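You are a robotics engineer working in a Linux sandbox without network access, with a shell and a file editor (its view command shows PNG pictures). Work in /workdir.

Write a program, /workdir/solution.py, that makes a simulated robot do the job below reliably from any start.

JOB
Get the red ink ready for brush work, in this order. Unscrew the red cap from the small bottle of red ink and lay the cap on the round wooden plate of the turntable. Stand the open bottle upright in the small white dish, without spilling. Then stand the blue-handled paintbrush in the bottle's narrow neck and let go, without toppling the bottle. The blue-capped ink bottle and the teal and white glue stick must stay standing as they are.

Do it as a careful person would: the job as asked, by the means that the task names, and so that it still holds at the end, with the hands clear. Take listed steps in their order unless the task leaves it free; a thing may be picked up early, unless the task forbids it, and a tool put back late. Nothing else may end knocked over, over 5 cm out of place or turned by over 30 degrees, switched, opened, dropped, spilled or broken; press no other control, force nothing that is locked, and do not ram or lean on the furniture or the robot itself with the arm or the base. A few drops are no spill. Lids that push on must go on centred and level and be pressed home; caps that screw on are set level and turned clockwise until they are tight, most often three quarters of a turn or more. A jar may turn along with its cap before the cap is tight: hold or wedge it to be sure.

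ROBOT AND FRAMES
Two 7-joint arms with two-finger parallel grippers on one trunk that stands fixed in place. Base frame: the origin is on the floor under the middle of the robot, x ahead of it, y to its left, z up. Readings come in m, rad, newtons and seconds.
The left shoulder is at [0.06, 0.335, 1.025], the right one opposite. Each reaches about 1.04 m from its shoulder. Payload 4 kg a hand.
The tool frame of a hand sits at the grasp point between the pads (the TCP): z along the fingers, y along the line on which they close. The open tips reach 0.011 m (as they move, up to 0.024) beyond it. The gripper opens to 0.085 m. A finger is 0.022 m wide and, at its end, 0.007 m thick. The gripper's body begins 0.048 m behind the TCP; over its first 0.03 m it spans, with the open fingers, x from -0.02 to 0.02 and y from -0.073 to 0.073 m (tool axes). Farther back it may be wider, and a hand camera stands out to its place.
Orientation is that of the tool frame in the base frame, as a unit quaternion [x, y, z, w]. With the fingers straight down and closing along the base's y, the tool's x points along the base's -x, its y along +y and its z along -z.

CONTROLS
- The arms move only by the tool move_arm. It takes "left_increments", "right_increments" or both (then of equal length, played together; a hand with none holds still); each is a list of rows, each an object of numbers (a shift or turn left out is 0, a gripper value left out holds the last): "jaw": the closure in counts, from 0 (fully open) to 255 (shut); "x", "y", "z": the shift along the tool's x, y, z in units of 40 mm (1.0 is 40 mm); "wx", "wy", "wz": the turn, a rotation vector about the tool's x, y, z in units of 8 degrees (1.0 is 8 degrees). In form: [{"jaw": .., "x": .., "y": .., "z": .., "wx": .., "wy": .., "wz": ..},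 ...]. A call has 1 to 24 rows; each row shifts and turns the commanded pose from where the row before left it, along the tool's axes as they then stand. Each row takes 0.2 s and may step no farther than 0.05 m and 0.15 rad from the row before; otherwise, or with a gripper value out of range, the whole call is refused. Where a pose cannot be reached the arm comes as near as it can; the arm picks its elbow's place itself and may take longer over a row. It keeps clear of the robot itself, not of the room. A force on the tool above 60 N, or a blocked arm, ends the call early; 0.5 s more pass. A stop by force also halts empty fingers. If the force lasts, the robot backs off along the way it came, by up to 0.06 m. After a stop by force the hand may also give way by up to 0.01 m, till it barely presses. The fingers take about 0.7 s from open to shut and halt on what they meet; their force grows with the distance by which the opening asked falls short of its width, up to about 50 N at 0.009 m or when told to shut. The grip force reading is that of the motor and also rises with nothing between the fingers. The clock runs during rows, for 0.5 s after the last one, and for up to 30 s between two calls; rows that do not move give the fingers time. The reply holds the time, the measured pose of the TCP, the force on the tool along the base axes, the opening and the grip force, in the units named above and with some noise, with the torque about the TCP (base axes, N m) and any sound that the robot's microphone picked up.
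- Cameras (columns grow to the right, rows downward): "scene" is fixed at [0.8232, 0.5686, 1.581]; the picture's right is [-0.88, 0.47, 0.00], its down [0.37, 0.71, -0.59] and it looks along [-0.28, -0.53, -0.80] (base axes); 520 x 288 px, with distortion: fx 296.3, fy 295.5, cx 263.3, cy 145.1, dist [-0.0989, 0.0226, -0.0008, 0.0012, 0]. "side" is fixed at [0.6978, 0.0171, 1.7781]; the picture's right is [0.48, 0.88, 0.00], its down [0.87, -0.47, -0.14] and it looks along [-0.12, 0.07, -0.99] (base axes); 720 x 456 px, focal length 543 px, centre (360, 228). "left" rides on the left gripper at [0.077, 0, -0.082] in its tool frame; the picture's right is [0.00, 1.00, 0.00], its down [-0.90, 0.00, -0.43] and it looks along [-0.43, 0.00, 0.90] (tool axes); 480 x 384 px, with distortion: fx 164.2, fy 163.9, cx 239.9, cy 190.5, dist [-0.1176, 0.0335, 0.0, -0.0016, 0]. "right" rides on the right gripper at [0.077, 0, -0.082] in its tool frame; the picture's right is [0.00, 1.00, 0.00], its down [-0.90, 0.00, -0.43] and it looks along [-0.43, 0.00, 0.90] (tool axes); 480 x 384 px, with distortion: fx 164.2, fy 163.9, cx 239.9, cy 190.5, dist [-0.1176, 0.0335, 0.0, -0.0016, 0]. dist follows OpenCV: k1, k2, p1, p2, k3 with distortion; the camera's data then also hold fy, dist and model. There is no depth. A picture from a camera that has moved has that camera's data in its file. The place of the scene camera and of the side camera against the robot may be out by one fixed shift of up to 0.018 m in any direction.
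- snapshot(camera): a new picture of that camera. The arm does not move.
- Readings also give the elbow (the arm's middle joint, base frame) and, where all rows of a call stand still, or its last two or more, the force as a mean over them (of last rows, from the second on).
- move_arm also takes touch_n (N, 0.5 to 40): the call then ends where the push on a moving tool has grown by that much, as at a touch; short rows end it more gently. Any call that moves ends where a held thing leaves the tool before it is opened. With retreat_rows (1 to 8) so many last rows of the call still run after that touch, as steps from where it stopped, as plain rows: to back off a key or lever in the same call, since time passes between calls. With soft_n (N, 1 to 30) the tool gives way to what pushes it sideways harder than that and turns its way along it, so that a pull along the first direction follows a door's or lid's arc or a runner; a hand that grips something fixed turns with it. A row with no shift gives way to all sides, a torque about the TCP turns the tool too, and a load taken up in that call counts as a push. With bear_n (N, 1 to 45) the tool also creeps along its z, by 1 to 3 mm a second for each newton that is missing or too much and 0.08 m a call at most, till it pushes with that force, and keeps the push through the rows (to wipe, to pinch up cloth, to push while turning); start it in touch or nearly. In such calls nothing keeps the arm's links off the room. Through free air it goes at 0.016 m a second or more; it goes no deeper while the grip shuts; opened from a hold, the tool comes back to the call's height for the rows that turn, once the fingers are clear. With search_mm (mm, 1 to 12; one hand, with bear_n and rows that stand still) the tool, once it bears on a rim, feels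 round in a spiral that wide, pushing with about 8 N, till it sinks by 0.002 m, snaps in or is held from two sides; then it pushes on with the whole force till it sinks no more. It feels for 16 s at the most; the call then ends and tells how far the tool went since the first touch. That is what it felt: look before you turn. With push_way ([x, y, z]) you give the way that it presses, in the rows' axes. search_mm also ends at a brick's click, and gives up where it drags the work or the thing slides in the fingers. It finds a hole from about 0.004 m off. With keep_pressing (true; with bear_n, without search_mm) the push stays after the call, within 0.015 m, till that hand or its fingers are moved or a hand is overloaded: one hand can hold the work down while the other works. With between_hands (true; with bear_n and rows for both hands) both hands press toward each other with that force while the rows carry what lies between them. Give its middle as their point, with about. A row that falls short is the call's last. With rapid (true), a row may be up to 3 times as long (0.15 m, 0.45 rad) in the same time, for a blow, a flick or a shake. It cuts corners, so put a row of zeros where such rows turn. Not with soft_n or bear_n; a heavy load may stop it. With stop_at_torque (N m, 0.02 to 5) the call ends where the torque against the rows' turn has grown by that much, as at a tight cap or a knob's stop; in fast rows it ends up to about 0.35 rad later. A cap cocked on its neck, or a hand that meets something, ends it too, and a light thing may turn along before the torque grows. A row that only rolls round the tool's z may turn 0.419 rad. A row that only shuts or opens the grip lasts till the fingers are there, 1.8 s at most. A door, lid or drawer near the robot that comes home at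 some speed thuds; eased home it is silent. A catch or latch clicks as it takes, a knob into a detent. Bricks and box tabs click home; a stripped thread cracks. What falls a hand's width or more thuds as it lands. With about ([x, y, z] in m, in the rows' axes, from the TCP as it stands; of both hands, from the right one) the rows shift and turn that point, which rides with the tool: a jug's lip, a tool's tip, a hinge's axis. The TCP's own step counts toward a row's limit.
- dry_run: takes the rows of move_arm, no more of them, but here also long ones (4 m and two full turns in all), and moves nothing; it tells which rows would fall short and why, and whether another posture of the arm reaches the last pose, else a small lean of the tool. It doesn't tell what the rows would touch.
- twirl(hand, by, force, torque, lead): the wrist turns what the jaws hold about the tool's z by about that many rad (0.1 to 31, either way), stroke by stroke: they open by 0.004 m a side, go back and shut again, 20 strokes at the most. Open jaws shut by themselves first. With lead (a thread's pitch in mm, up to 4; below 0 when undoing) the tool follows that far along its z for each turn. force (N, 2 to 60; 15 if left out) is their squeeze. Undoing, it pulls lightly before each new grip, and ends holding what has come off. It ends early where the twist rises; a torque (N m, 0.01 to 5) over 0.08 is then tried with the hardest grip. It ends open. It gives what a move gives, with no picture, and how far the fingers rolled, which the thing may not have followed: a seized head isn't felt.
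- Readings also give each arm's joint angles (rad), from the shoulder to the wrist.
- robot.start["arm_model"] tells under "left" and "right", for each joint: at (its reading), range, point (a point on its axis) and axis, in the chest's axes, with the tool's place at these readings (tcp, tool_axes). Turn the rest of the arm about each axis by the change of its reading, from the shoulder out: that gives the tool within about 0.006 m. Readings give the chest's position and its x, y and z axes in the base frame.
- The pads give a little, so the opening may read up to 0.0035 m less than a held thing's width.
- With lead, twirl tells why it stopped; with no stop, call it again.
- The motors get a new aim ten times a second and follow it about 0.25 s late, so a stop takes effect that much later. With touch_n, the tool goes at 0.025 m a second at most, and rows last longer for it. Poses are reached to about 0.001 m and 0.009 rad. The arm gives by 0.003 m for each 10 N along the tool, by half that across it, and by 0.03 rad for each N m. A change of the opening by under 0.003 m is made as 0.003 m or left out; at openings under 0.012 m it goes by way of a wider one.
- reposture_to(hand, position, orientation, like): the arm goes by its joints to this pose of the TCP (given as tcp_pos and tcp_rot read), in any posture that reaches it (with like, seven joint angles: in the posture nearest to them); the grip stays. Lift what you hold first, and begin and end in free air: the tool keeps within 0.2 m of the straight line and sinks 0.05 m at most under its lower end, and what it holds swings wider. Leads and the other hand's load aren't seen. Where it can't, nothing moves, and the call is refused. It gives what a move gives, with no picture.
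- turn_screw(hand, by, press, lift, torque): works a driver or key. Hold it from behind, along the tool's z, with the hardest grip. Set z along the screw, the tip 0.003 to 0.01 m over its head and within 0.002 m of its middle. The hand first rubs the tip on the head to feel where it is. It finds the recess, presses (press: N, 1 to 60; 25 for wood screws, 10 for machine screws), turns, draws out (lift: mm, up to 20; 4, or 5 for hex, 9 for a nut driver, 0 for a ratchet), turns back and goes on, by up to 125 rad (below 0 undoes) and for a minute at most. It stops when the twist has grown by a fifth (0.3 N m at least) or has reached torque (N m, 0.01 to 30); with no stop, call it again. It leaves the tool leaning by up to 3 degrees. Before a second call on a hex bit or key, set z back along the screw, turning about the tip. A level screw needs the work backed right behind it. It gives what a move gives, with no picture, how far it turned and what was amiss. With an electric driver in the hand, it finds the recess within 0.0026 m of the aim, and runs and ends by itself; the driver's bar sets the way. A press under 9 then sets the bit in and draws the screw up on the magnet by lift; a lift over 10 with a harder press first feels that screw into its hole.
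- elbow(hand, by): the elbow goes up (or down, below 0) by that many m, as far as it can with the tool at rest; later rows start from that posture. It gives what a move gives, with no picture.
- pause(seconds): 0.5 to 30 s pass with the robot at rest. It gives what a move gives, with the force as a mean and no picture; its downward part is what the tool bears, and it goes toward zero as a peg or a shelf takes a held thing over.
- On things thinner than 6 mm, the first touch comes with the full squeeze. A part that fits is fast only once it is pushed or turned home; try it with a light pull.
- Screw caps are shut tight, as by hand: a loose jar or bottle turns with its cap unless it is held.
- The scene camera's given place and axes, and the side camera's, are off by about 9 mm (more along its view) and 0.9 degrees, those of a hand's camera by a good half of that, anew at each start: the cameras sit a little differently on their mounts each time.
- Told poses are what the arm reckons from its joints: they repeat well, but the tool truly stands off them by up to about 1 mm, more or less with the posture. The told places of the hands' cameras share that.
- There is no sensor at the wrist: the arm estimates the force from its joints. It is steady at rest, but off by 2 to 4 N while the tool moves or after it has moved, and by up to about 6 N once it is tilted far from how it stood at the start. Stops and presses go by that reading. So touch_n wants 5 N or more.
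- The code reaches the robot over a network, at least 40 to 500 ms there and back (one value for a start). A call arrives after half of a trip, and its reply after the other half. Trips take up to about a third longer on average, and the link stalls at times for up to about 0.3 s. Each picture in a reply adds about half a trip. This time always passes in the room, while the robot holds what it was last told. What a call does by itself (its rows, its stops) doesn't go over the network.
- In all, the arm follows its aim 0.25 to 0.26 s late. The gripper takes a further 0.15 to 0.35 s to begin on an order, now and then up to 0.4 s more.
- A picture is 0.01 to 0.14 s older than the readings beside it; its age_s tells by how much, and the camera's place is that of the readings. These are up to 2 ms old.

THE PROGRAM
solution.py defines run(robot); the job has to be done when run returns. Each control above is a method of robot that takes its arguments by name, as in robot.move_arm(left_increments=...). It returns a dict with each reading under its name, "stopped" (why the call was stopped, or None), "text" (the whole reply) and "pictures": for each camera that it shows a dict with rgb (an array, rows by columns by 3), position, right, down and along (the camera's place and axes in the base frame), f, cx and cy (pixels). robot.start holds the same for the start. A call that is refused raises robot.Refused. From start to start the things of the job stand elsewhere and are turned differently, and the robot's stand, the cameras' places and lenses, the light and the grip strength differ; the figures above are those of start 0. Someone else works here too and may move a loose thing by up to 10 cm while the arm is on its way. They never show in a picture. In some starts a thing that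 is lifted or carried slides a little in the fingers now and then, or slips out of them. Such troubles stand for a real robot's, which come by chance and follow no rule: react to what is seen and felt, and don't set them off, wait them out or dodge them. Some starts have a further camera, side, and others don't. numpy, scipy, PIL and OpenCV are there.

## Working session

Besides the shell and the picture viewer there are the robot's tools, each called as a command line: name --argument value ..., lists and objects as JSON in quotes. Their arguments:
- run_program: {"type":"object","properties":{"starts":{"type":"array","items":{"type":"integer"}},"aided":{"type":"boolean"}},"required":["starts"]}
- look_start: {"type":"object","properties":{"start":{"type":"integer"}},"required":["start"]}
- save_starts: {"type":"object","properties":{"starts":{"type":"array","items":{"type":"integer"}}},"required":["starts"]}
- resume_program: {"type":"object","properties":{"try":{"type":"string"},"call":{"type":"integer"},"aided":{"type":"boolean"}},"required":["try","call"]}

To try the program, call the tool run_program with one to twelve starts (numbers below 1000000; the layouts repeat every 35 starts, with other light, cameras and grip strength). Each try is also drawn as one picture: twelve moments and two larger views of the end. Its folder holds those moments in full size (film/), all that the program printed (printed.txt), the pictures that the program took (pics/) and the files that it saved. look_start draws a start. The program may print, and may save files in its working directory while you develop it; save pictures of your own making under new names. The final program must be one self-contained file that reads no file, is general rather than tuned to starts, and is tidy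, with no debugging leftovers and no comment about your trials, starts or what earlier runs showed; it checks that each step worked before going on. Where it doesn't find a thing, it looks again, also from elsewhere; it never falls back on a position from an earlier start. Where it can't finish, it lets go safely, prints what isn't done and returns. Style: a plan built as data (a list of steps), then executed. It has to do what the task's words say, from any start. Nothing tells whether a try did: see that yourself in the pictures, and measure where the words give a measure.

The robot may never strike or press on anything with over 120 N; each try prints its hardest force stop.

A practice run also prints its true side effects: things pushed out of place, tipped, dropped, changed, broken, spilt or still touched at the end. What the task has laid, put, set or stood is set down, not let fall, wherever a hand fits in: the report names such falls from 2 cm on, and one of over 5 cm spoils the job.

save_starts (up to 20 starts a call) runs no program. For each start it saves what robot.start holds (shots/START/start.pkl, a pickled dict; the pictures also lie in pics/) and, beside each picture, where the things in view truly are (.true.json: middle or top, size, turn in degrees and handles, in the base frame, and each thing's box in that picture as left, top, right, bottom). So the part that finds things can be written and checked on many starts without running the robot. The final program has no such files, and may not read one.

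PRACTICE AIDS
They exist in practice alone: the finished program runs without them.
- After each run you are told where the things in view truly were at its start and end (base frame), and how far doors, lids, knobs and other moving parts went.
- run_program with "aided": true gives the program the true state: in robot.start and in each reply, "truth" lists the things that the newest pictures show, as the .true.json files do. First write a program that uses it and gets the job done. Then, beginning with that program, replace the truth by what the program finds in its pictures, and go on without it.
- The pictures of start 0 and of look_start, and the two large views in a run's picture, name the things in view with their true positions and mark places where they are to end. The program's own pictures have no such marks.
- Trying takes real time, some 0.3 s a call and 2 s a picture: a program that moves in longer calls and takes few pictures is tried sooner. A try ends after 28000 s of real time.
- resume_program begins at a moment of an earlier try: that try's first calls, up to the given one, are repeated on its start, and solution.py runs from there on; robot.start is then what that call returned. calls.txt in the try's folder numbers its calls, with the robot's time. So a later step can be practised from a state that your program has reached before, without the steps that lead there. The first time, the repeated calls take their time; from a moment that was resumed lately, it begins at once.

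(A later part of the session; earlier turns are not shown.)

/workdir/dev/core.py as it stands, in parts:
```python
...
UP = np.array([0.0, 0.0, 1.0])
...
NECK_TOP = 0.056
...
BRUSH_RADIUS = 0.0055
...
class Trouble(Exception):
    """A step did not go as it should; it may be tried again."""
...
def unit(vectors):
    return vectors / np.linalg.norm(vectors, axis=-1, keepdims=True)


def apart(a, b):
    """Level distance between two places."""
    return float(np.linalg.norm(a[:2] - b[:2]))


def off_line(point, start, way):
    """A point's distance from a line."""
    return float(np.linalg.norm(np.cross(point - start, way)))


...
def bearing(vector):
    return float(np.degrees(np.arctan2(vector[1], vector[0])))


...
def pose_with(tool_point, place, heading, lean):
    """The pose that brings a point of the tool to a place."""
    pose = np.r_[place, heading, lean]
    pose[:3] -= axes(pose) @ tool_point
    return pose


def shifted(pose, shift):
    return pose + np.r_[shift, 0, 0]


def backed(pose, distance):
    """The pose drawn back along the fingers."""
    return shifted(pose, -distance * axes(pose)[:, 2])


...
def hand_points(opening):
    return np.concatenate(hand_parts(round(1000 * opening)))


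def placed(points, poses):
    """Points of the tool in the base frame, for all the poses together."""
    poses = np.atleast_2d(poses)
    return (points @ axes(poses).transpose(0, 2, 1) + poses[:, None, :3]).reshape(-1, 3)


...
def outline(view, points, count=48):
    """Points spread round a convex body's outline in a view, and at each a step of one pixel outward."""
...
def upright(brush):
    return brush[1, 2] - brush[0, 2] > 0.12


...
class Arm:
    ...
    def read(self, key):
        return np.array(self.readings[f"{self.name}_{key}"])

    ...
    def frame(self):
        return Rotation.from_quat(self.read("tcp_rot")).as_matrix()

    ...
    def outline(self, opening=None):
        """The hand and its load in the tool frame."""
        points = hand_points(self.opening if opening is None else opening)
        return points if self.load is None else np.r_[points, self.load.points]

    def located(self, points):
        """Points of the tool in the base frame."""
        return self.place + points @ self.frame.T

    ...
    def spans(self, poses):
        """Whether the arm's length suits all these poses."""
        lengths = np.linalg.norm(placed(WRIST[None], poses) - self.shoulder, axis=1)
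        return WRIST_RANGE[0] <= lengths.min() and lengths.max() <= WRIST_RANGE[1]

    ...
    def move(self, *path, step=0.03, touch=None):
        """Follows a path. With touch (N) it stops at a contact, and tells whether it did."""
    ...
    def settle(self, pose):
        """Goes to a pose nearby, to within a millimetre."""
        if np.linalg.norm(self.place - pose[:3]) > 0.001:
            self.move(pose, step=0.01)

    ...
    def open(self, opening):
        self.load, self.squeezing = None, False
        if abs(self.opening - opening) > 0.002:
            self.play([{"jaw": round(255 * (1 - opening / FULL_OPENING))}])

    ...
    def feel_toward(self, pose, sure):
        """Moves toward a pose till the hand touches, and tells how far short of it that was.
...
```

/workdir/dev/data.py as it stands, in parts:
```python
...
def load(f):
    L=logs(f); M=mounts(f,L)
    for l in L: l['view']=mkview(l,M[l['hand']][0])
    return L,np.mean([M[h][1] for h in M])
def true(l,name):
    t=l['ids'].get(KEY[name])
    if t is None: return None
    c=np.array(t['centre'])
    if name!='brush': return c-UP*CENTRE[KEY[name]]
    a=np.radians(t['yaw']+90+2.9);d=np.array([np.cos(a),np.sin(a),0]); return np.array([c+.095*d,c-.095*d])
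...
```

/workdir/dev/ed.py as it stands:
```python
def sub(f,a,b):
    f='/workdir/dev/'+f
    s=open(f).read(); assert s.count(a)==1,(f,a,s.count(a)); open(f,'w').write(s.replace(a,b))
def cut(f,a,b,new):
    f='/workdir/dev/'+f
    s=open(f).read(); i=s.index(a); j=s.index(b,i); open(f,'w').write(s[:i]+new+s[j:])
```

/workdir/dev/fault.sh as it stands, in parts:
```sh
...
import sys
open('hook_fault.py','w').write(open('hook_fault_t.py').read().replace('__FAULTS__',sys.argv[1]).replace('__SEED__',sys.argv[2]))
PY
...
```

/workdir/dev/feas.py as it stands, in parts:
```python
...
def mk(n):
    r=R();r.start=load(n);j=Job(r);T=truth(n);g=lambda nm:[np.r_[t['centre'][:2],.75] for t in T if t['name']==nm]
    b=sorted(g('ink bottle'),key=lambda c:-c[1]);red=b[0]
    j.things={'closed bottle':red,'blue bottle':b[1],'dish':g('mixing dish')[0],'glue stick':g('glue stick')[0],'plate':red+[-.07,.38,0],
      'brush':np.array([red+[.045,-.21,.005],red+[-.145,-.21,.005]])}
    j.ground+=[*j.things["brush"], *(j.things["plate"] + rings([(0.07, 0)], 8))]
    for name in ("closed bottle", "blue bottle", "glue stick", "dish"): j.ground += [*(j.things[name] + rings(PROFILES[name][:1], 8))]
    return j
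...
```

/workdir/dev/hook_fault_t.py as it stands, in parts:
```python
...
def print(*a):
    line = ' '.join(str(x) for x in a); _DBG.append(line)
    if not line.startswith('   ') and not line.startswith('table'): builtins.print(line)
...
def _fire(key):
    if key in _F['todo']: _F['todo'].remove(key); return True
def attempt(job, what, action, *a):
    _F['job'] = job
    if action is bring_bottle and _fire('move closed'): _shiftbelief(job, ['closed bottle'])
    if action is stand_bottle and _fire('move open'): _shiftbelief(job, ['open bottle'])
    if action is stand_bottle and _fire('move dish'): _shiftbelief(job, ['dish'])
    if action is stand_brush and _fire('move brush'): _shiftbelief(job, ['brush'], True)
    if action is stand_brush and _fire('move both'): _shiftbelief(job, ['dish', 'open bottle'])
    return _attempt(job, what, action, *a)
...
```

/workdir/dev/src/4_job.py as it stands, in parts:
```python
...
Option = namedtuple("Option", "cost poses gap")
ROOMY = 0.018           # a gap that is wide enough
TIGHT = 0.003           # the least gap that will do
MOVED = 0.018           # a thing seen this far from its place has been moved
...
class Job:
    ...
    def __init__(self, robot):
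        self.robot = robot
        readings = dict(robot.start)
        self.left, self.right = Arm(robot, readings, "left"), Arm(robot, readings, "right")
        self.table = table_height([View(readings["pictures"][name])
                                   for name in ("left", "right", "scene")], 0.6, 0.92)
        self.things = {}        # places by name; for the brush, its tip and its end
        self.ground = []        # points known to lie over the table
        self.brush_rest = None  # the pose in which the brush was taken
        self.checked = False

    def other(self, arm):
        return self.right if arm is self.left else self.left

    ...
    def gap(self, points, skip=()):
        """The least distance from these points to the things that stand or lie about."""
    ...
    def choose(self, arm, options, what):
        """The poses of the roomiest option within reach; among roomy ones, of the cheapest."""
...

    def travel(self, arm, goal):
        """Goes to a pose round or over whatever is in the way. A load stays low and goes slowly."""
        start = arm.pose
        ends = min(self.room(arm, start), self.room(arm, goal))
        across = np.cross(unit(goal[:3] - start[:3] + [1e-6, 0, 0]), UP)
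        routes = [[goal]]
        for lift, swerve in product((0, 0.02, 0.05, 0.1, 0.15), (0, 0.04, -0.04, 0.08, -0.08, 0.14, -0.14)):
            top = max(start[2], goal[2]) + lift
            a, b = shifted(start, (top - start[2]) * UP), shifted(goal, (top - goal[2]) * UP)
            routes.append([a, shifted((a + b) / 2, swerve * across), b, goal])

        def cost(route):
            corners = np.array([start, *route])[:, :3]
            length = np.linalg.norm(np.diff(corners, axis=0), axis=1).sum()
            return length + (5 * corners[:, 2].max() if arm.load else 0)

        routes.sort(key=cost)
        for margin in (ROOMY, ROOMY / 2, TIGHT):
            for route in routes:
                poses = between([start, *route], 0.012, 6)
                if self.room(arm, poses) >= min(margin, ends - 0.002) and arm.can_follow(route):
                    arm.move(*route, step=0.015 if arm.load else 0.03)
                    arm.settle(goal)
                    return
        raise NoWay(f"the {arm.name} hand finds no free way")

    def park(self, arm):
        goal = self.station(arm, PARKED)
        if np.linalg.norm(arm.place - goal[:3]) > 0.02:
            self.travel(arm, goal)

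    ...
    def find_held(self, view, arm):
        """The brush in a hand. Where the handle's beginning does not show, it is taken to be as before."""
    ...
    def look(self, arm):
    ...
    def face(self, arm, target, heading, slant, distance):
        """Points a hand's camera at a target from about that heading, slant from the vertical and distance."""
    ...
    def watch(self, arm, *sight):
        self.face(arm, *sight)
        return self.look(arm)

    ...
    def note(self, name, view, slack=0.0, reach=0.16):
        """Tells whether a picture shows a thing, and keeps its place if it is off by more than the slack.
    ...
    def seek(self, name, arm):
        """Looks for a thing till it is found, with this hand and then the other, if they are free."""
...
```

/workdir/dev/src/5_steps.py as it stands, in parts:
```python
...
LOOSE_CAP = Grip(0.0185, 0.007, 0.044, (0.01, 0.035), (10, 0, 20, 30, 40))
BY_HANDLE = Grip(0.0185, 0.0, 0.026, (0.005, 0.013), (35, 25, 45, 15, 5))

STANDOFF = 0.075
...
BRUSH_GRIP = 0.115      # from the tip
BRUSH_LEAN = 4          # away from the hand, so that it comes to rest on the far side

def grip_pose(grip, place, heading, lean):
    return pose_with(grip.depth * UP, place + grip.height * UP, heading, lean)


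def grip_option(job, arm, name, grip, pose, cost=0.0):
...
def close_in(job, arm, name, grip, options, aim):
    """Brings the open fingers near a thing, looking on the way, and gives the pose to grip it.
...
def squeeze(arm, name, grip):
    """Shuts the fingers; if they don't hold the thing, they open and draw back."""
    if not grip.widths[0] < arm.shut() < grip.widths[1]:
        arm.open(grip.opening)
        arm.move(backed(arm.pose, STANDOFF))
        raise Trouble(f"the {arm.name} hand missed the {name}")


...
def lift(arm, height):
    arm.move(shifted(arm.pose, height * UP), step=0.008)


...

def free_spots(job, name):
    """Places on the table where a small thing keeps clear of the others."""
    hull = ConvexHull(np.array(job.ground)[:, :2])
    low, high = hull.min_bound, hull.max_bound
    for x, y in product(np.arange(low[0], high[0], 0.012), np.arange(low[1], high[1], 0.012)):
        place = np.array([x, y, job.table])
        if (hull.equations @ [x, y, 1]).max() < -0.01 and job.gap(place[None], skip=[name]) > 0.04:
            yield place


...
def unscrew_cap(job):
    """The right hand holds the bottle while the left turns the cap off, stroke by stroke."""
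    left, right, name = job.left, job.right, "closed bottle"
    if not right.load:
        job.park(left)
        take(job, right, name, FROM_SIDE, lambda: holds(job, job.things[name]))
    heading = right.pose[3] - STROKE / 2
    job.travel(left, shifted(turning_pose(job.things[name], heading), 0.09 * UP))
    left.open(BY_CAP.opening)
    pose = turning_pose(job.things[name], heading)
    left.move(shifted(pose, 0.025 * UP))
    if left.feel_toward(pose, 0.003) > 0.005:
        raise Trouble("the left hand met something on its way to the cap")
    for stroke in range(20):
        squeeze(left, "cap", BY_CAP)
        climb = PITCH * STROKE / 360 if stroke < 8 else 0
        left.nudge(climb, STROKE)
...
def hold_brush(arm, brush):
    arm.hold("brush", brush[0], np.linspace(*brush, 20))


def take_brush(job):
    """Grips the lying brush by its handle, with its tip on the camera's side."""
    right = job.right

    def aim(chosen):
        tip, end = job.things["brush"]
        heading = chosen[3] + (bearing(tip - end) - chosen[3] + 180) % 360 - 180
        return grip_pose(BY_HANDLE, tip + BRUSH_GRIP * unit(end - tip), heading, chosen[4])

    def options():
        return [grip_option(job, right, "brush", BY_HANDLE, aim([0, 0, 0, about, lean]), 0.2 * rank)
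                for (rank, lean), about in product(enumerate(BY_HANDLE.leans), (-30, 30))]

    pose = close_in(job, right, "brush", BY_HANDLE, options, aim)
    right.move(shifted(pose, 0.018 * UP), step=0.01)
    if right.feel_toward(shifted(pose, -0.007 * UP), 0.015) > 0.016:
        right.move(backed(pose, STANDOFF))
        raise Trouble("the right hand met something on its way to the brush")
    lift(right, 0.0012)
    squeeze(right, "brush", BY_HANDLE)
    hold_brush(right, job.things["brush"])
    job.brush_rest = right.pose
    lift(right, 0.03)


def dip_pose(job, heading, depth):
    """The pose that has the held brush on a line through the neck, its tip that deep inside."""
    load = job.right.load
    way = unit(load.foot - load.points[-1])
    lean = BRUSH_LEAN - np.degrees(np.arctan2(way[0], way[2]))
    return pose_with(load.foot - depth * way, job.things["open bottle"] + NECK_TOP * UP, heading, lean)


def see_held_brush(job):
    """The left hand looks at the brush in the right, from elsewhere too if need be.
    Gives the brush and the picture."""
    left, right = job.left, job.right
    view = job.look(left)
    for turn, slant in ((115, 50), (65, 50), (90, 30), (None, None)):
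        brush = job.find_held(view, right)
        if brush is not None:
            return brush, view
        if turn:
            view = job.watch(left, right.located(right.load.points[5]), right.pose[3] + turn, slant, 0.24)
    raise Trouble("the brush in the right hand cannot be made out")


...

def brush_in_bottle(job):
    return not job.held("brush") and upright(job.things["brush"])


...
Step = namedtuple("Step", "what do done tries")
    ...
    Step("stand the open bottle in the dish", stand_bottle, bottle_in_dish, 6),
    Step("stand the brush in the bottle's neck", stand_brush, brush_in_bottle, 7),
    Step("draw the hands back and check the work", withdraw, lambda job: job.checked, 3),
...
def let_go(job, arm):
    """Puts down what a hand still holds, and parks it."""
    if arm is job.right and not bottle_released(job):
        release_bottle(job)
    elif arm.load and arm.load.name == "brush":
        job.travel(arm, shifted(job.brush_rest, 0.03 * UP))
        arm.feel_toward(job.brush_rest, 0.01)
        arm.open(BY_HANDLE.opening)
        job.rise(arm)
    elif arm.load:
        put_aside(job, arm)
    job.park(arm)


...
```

View /workdir/runs/021_start51/film.png

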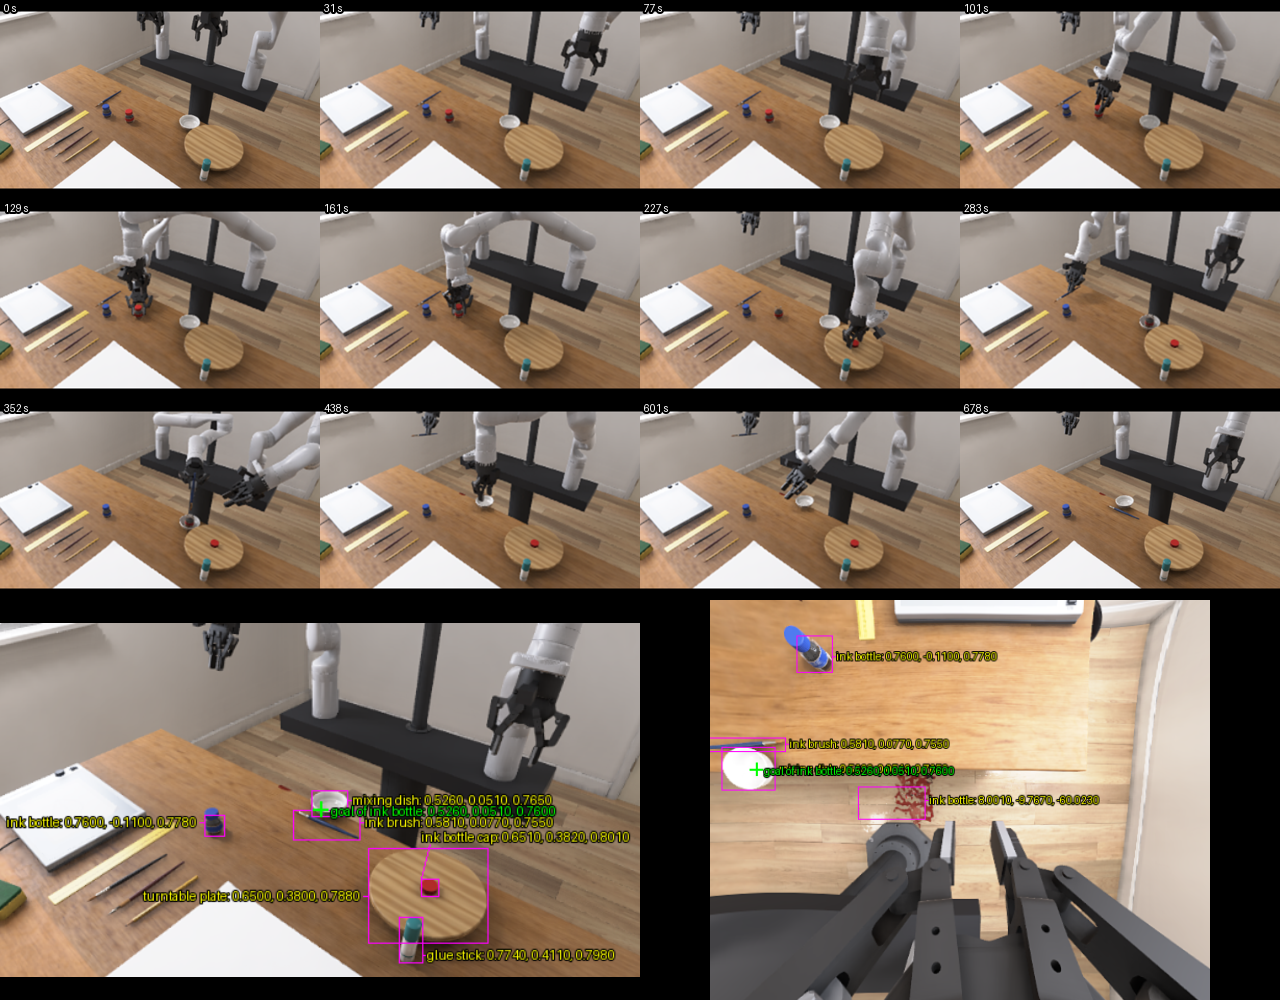

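```bash
cd /workdir/dev && cp -r src src_v2 && python3 - <<'EOF'
from ed import *
# travel: come up out of things first
sub('src/4_job.py','''        start = arm.pose
        ends =''','''        self.come_clear(arm)
        start = arm.pose
        ends =''')
sub('src/4_job.py','''    def travel(self''','''    def come_clear(self, arm):
        """Lifts a hand straight up if it or its load is down in or between things."""
        points = arm.located(arm.outline())
        if self.gap(points) < 0:
            height = next((h for h in np.arange(0.02, 0.2, 0.01) if self.gap(points + h * UP) > ROOMY), 0.2)
            arm.move(shifted(arm.pose, height * UP), step=0.008)

    def travel(self''')
sub('src/4_job.py','''        self.brush_rest = None  # the pose in which the brush was taken
''','')
sub('src/5_steps.py','''def free_spots(job, name):
    """Places on the table where a small thing keeps clear of the others."""
''','''def free_spots(job, name, margin=0.01):
    """Places that keep clear of the other things, and that far inside what is known of the table."""
''')
sub('src/5_steps.py',".max() < -0.01 and job.gap",".max() < -margin and job.gap")
sub('src/5_steps.py',"(0.005, 0.013), (35, 25, 45, 15, 5))","(0.004, 0.013), (35, 25, 45))")
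sub('src/5_steps.py',"BRUSH_LEAN = 4 ","DIP = (-0.025, 0.062)   # the tip's depth in the neck: before it goes in, and at the most\nBRUSH_LEAN = 4 ")
cut('src/5_steps.py','def take_brush(job):','def dip_pose(','''def brush_grip(brush, along, heading, lean):
    """The pose that grips a lying brush that far from its tip, headed along it the nearer way."""
    way = unit(brush[1] - brush[0])
    heading += (bearing(way) - heading + 90) % 180 - 90
    return grip_pose(BY_HANDLE, brush[0] + along * way, heading, lean)


def dipping_grips(job, brush):
    """Grips with the tip on the camera's side, from which the hand can turn the brush upright."""
    heading = bearing(brush[0] - brush[1])
    for (rank, lean), shift in product(enumerate(BY_HANDLE.leans), (0, 0.02, -0.01)):
        yield 0.2 * rank + 20 * abs(shift), brush_grip(brush, BRUSH_GRIP + shift, heading, lean)


def moving_grips(job, brush):
    """Any grips that will do to move the brush."""
    heading = bearing(brush[0] - brush[1])
    for along, turn, lean in product(np.arange(0.04, 0.18, 0.015), (0, -180, 180), range(-30, 31, 15)):
        cost = 10 * abs(along - 0.09) + abs(lean) / 60 + abs(turn) / 180
        yield cost, brush_grip(brush, along, heading + turn, lean)


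def grip_brush(job, arm, grips):
    """Lifts the lying brush by the best of the grips."""
    def options():
        return [grip_option(job, arm, "brush", BY_HANDLE, pose, cost) for cost, pose in grips(job, job.things["brush"])]

    def aim(chosen):
        tip, end = brush = job.things["brush"]
        along = (placed(BY_HANDLE.depth * UP[None], chosen)[0] - tip) @ unit(end - tip)
        return brush_grip(brush, along, *chosen[3:])

    pose = close_in(job, arm, "brush", BY_HANDLE, options, aim)
    arm.move(shifted(pose, 0.018 * UP), step=0.01)
    if arm.feel_toward(shifted(pose, -0.007 * UP), 0.015) > 0.016:
        arm.move(backed(pose, STANDOFF))
        raise Trouble(f"the {arm.name} hand met something on its way to the brush")
    lift(arm, 0.0012)
    squeeze(arm, "brush", BY_HANDLE)
    hold_brush(arm, job.things["brush"])
    # A brush that has rolled under a rim is drawn out sideways first.
    aside = max(np.outer([0, 0.025, -0.025], arm.frame[:, 1]),
                key=lambda shift: min(job.gap(arm.located(arm.load.points) + shift), 0.008))
    arm.settle(shifted(arm.pose, aside))
    lift(arm, 0.03)


def lay_brush(job, arm):
    """Lays the held brush down where the right hand can take it for dipping."""
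    ends = arm.load.points[[0, -1]]
    ahead, _, down = ends[0] - ends[1]
    lean = np.degrees(np.arctan(down / ahead))

    def options():
        spots = list(free_spots(job, "brush", margin=0.055))[::3]
        for spot, turn, flip in product(spots, (0, -25, 25), (0,) if ahead > 0 else (-180, 180)):
            pose = pose_with(ends.mean(axis=0), spot + BRUSH_RADIUS * UP, turn + flip, lean)
            later = next(dipping_grips(job, placed(ends, pose)))[1]
            if job.right.spans(later):
                option = grip_option(job, arm, "brush", BY_HANDLE, pose, 5 * apart(spot, arm.place) + abs(turn) / 50)
                yield Option(option.cost, [shifted(pose, 0.03 * UP), pose],
                             min(option.gap, job.gap(placed(hand_points(BY_HANDLE.opening), later))))

    hover, pose = job.choose(arm, options(), "to lay the brush down")
    job.travel(arm, hover)
    arm.feel_toward(shifted(pose, -0.005 * UP), 0.012)
    job.things["brush"] = arm.located(ends)
    arm.open(BY_HANDLE.opening)
    arm.move(backed(arm.pose, STANDOFF))


def take_brush(job):
    """The right hand takes the brush. If it lies awkwardly, either hand takes it to lay it better."""
    left, right = job.left, job.right
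    for arm in (left, right):
        if arm.load:
            lay_brush(job, arm)
    for arm, grips in ((right, dipping_grips), (right, moving_grips), (left, moving_grips)):
        job.park(job.other(arm))
        with suppress(NoWay):
            return grip_brush(job, arm, grips)
    job.seek("brush", right)
    raise Trouble("neither hand can get at the brush")


def brush_in_hand(job):
    if job.right.load:
        return any(option.gap > TIGHT for option in dips(job))
    return brush_in_bottle(job)


''')
cut('src/5_steps.py','def see_held_brush(job):','def brush_in_bottle(','''def dips(job, best=-150, weight=0.01):
    """The right hand's ways to lower the held brush into the neck, best those near a heading."""
    for heading in range(-210, -79, 10):
        poses = [dip_pose(job, heading, depth) for depth in DIP]
        if -70 < poses[0][4] < -30 and job.right.spans(poses):
            swept = placed(hand_points(0.04), [*poses, backed(poses[1], STANDOFF)])
            yield Option(weight * abs(heading - best), poses, job.gap(swept))


def views_of_held_brush(job):
    """The left hand's pictures of the brush in the right: from where it is, then from elsewhere."""
    left, right = job.left, job.right
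    yield job.look(left)
    for turn, slant in ((115, 50), (65, 50), (90, 30)):
        with suppress(NoWay):
            yield job.watch(left, right.located(right.load.points[5]), right.pose[3] + turn, slant, 0.24)


def check_aim(job):
    """Notes how the brush sits in the fingers, and makes sure that the bottle has not been moved."""
    right, planned = job.right, job.things["open bottle"]
    for view in views_of_held_brush(job):
        job.note("dish", view, slack=MOVED)
        if (brush := job.find_held(view, right)) is not None:
            break
    else:
        raise Trouble("the brush in the right hand cannot be made out")
    hold_brush(right, brush)
    seen = job.note("open bottle", view, slack=MOVED) or job.note("open bottle", job.look(right), slack=MOVED)
    if not seen or job.things["open bottle"] is not planned:
        job.park(job.left)
        job.park(right)
        job.seek("open bottle", job.left)
        raise Trouble("the open bottle was not where it had been")


def aim_brush(job):
    """Brings the held brush upright over the neck, and gives the poses before and after it goes in."""
    right, what = job.right, "to bring the brush to the bottle"
    job.park(job.left)
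    hover, _ = job.choose(right, dips(job), what)
    job.travel(right, hover)
    job.face(job.left, job.things["open bottle"] + (NECK_TOP + 0.03) * UP, hover[3] + 90, 40, 0.24)
    for _ in range(4):
        check_aim(job)
        hover, deep = job.choose(right, dips(job, hover[3], weight=0.2), what)
        if np.linalg.norm(hover[:3] - right.place) < 0.004 and abs(hover - right.pose)[3:].max() < 3:
            right.settle(hover)
            return hover, deep
        job.travel(right, hover)
    raise Trouble("the brush does not keep still in the fingers")


def stand_brush(job):
    """Lowers the brush till it touches the bottle's floor, sees that it is inside, and lets go."""
    left, right = job.left, job.right
    hover, deep = aim_brush(job)
    neck = job.things["open bottle"] + NECK_TOP * UP
    short = right.feel_toward(deep, 0.02)
    brush = job.find_held(job.look(left), right)
    if short > 0.028 or (brush is not None and off_line(neck, brush[0], unit(brush[1] - brush[0])) > 0.011):
        right.move(hover, step=0.006)
        job.park(left)
        job.park(right)
        job.seek("open bottle", left)
        raise Trouble("the brush did not go into the neck")
    job.things["brush"] = right.located(right.load.points[[0, -1]])
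    right.open(0.016)
    right.open(0.036)
    right.move(backed(right.pose, STANDOFF + 0.01), step=0.012)
    job.note("brush", job.look(left))


''')
sub('src/5_steps.py','''    Step("stand the brush in the bottle's neck"''','''    Step("take up the brush", take_brush, brush_in_hand, 12),
    Step("stand the brush in the bottle's neck"''')
cut('src/5_steps.py','''        job.travel(arm, shifted(job.brush_rest''','''    elif arm.load:
        put_aside''','''        lay_brush(job, arm)
''')
# the repeated "park both, seek the bottle" as one helper
s=open('src/5_steps.py').read()
s=s.replace('''        job.park(job.left)
        job.park(right)
        job.seek("open bottle", job.left)
        raise Trouble("the open bottle was not where it had been")
''','''        start_over(job, "the open bottle was not where it had been")
''').replace('''        job.park(left)
        job.park(right)
        job.seek("open bottle", left)
        raise Trouble("the brush did not go into the neck")
''','''        start_over(job, "the brush did not go into the neck")
''').replace('''def check_aim(job):''','''def start_over(job, reason):
    """Takes the brush away and looks for the bottle anew."""
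    job.park(job.left)
    job.park(job.right)
    job.seek("open bottle", job.left)
    raise Trouble(reason)


def check_aim(job):''').replace("def dipping_grips(job, brush)","def dipping_grips(brush)").replace("def moving_grips(job, brush)","def moving_grips(brush)").replace('grips(job, job.things["brush"])','grips(job.things["brush"])').replace("dipping_grips(job, placed","dipping_grips(placed")
open('src/5_steps.py','w').write(s)
sub('hook_fault_t.py',"if action is stand_brush and _fire('move brush')","if action is take_brush and _fire('move brush')")
EOF
./fault.sh "{'drop brush':1}"; python3 -m pyflakes core.py 2>&1 | head; cd ..; cat > dev/feas2.py <<'EOF'
# the awkward brushes of the last batch, offline: is there a grip and a place to lay them?
import sys,time; sys.path.insert(0,'dev')
from data import *
from feas import mk
for s in (45,46,49,52):
    L=pickle.load(open(f'runs/021_start{s}/log.pkl','rb')); j=mk(s%35); j.things={k:np.array(x) for k,x in L[-1]['things'].items()}
    b=true(L[-1],'brush'); j.things['brush']=b
    print(s,b.round(3).tolist(),j.things['dish'].round(3))
    for arm,g in ((j.right,dipping_grips),(j.right,moving_grips),(j.left,moving_grips)):
        O=sorted([o for o in (grip_option(j,arm,'brush',BY_HANDLE,p,c) for c,p in g(b)) if o.gap>TIGHT],key=lambda o:o.cost-200*min(o.gap,ROOMY))
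        print('  ',arm.name,g.__name__,len(O),O and (O[0].poses[1].round(3),round(O[0].gap,3)))
EOF
python3 dev/feas2.py
```

```text
python3.13: No module named pyflakes
45 [[0.654, -0.095, 0.755], [0.53, 0.049, 0.755]] [ 0.634 -0.003  0.748]
   right dipping_grips 1 (array([  0.557,   0.017,   0.768, -49.1  ,  45.   ]), 0.003)
   right moving_grips 42 (array([  0.549,   0.026,   0.774, -49.1  ,   0.   ]), 0.021)
   left moving_grips 36 (array([  0.549,   0.026,   0.774, -49.1  ,   0.   ]), 0.021)
46 [[0.503, 0.063, 0.755], [0.597, -0.101, 0.755]] [0.602 0.036 0.749]
   right dipping_grips 9 (array([  0.575,  -0.063,   0.77 , 119.9  ,  35.   ]), 0.027)
   right moving_grips 81 (array([  0.575,  -0.062,   0.774, 119.9  ,   0.   ]), 0.025)
   left moving_grips 42 (array([  0.575,  -0.062,   0.774, 119.9  ,   0.   ]), 0.025)
49 [[0.728, 0.044, 0.755], [0.648, -0.128, 0.755]] [0.594 0.018 0.748]
   right dipping_grips 9 (array([ 0.675, -0.07 ,  0.77 , 64.9  , 35.   ]), 0.036)
   right moving_grips 78 (array([ 0.686, -0.047,  0.774, 64.9  ,  0.   ]), 0.026)
   left moving_grips 0 []
52 [[0.619, -0.067, 0.755], [0.679, 0.113, 0.755]] [0.592 0.094 0.751]
   right dipping_grips 0 []
   right moving_grips 54 (array([   0.641,   -0.001,    0.774, -108.1  ,    0.   ]), 0.026)
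   left moving_grips 56 (array([   0.641,   -0.001,    0.774, -108.1  ,    0.   ]), 0.026)
```

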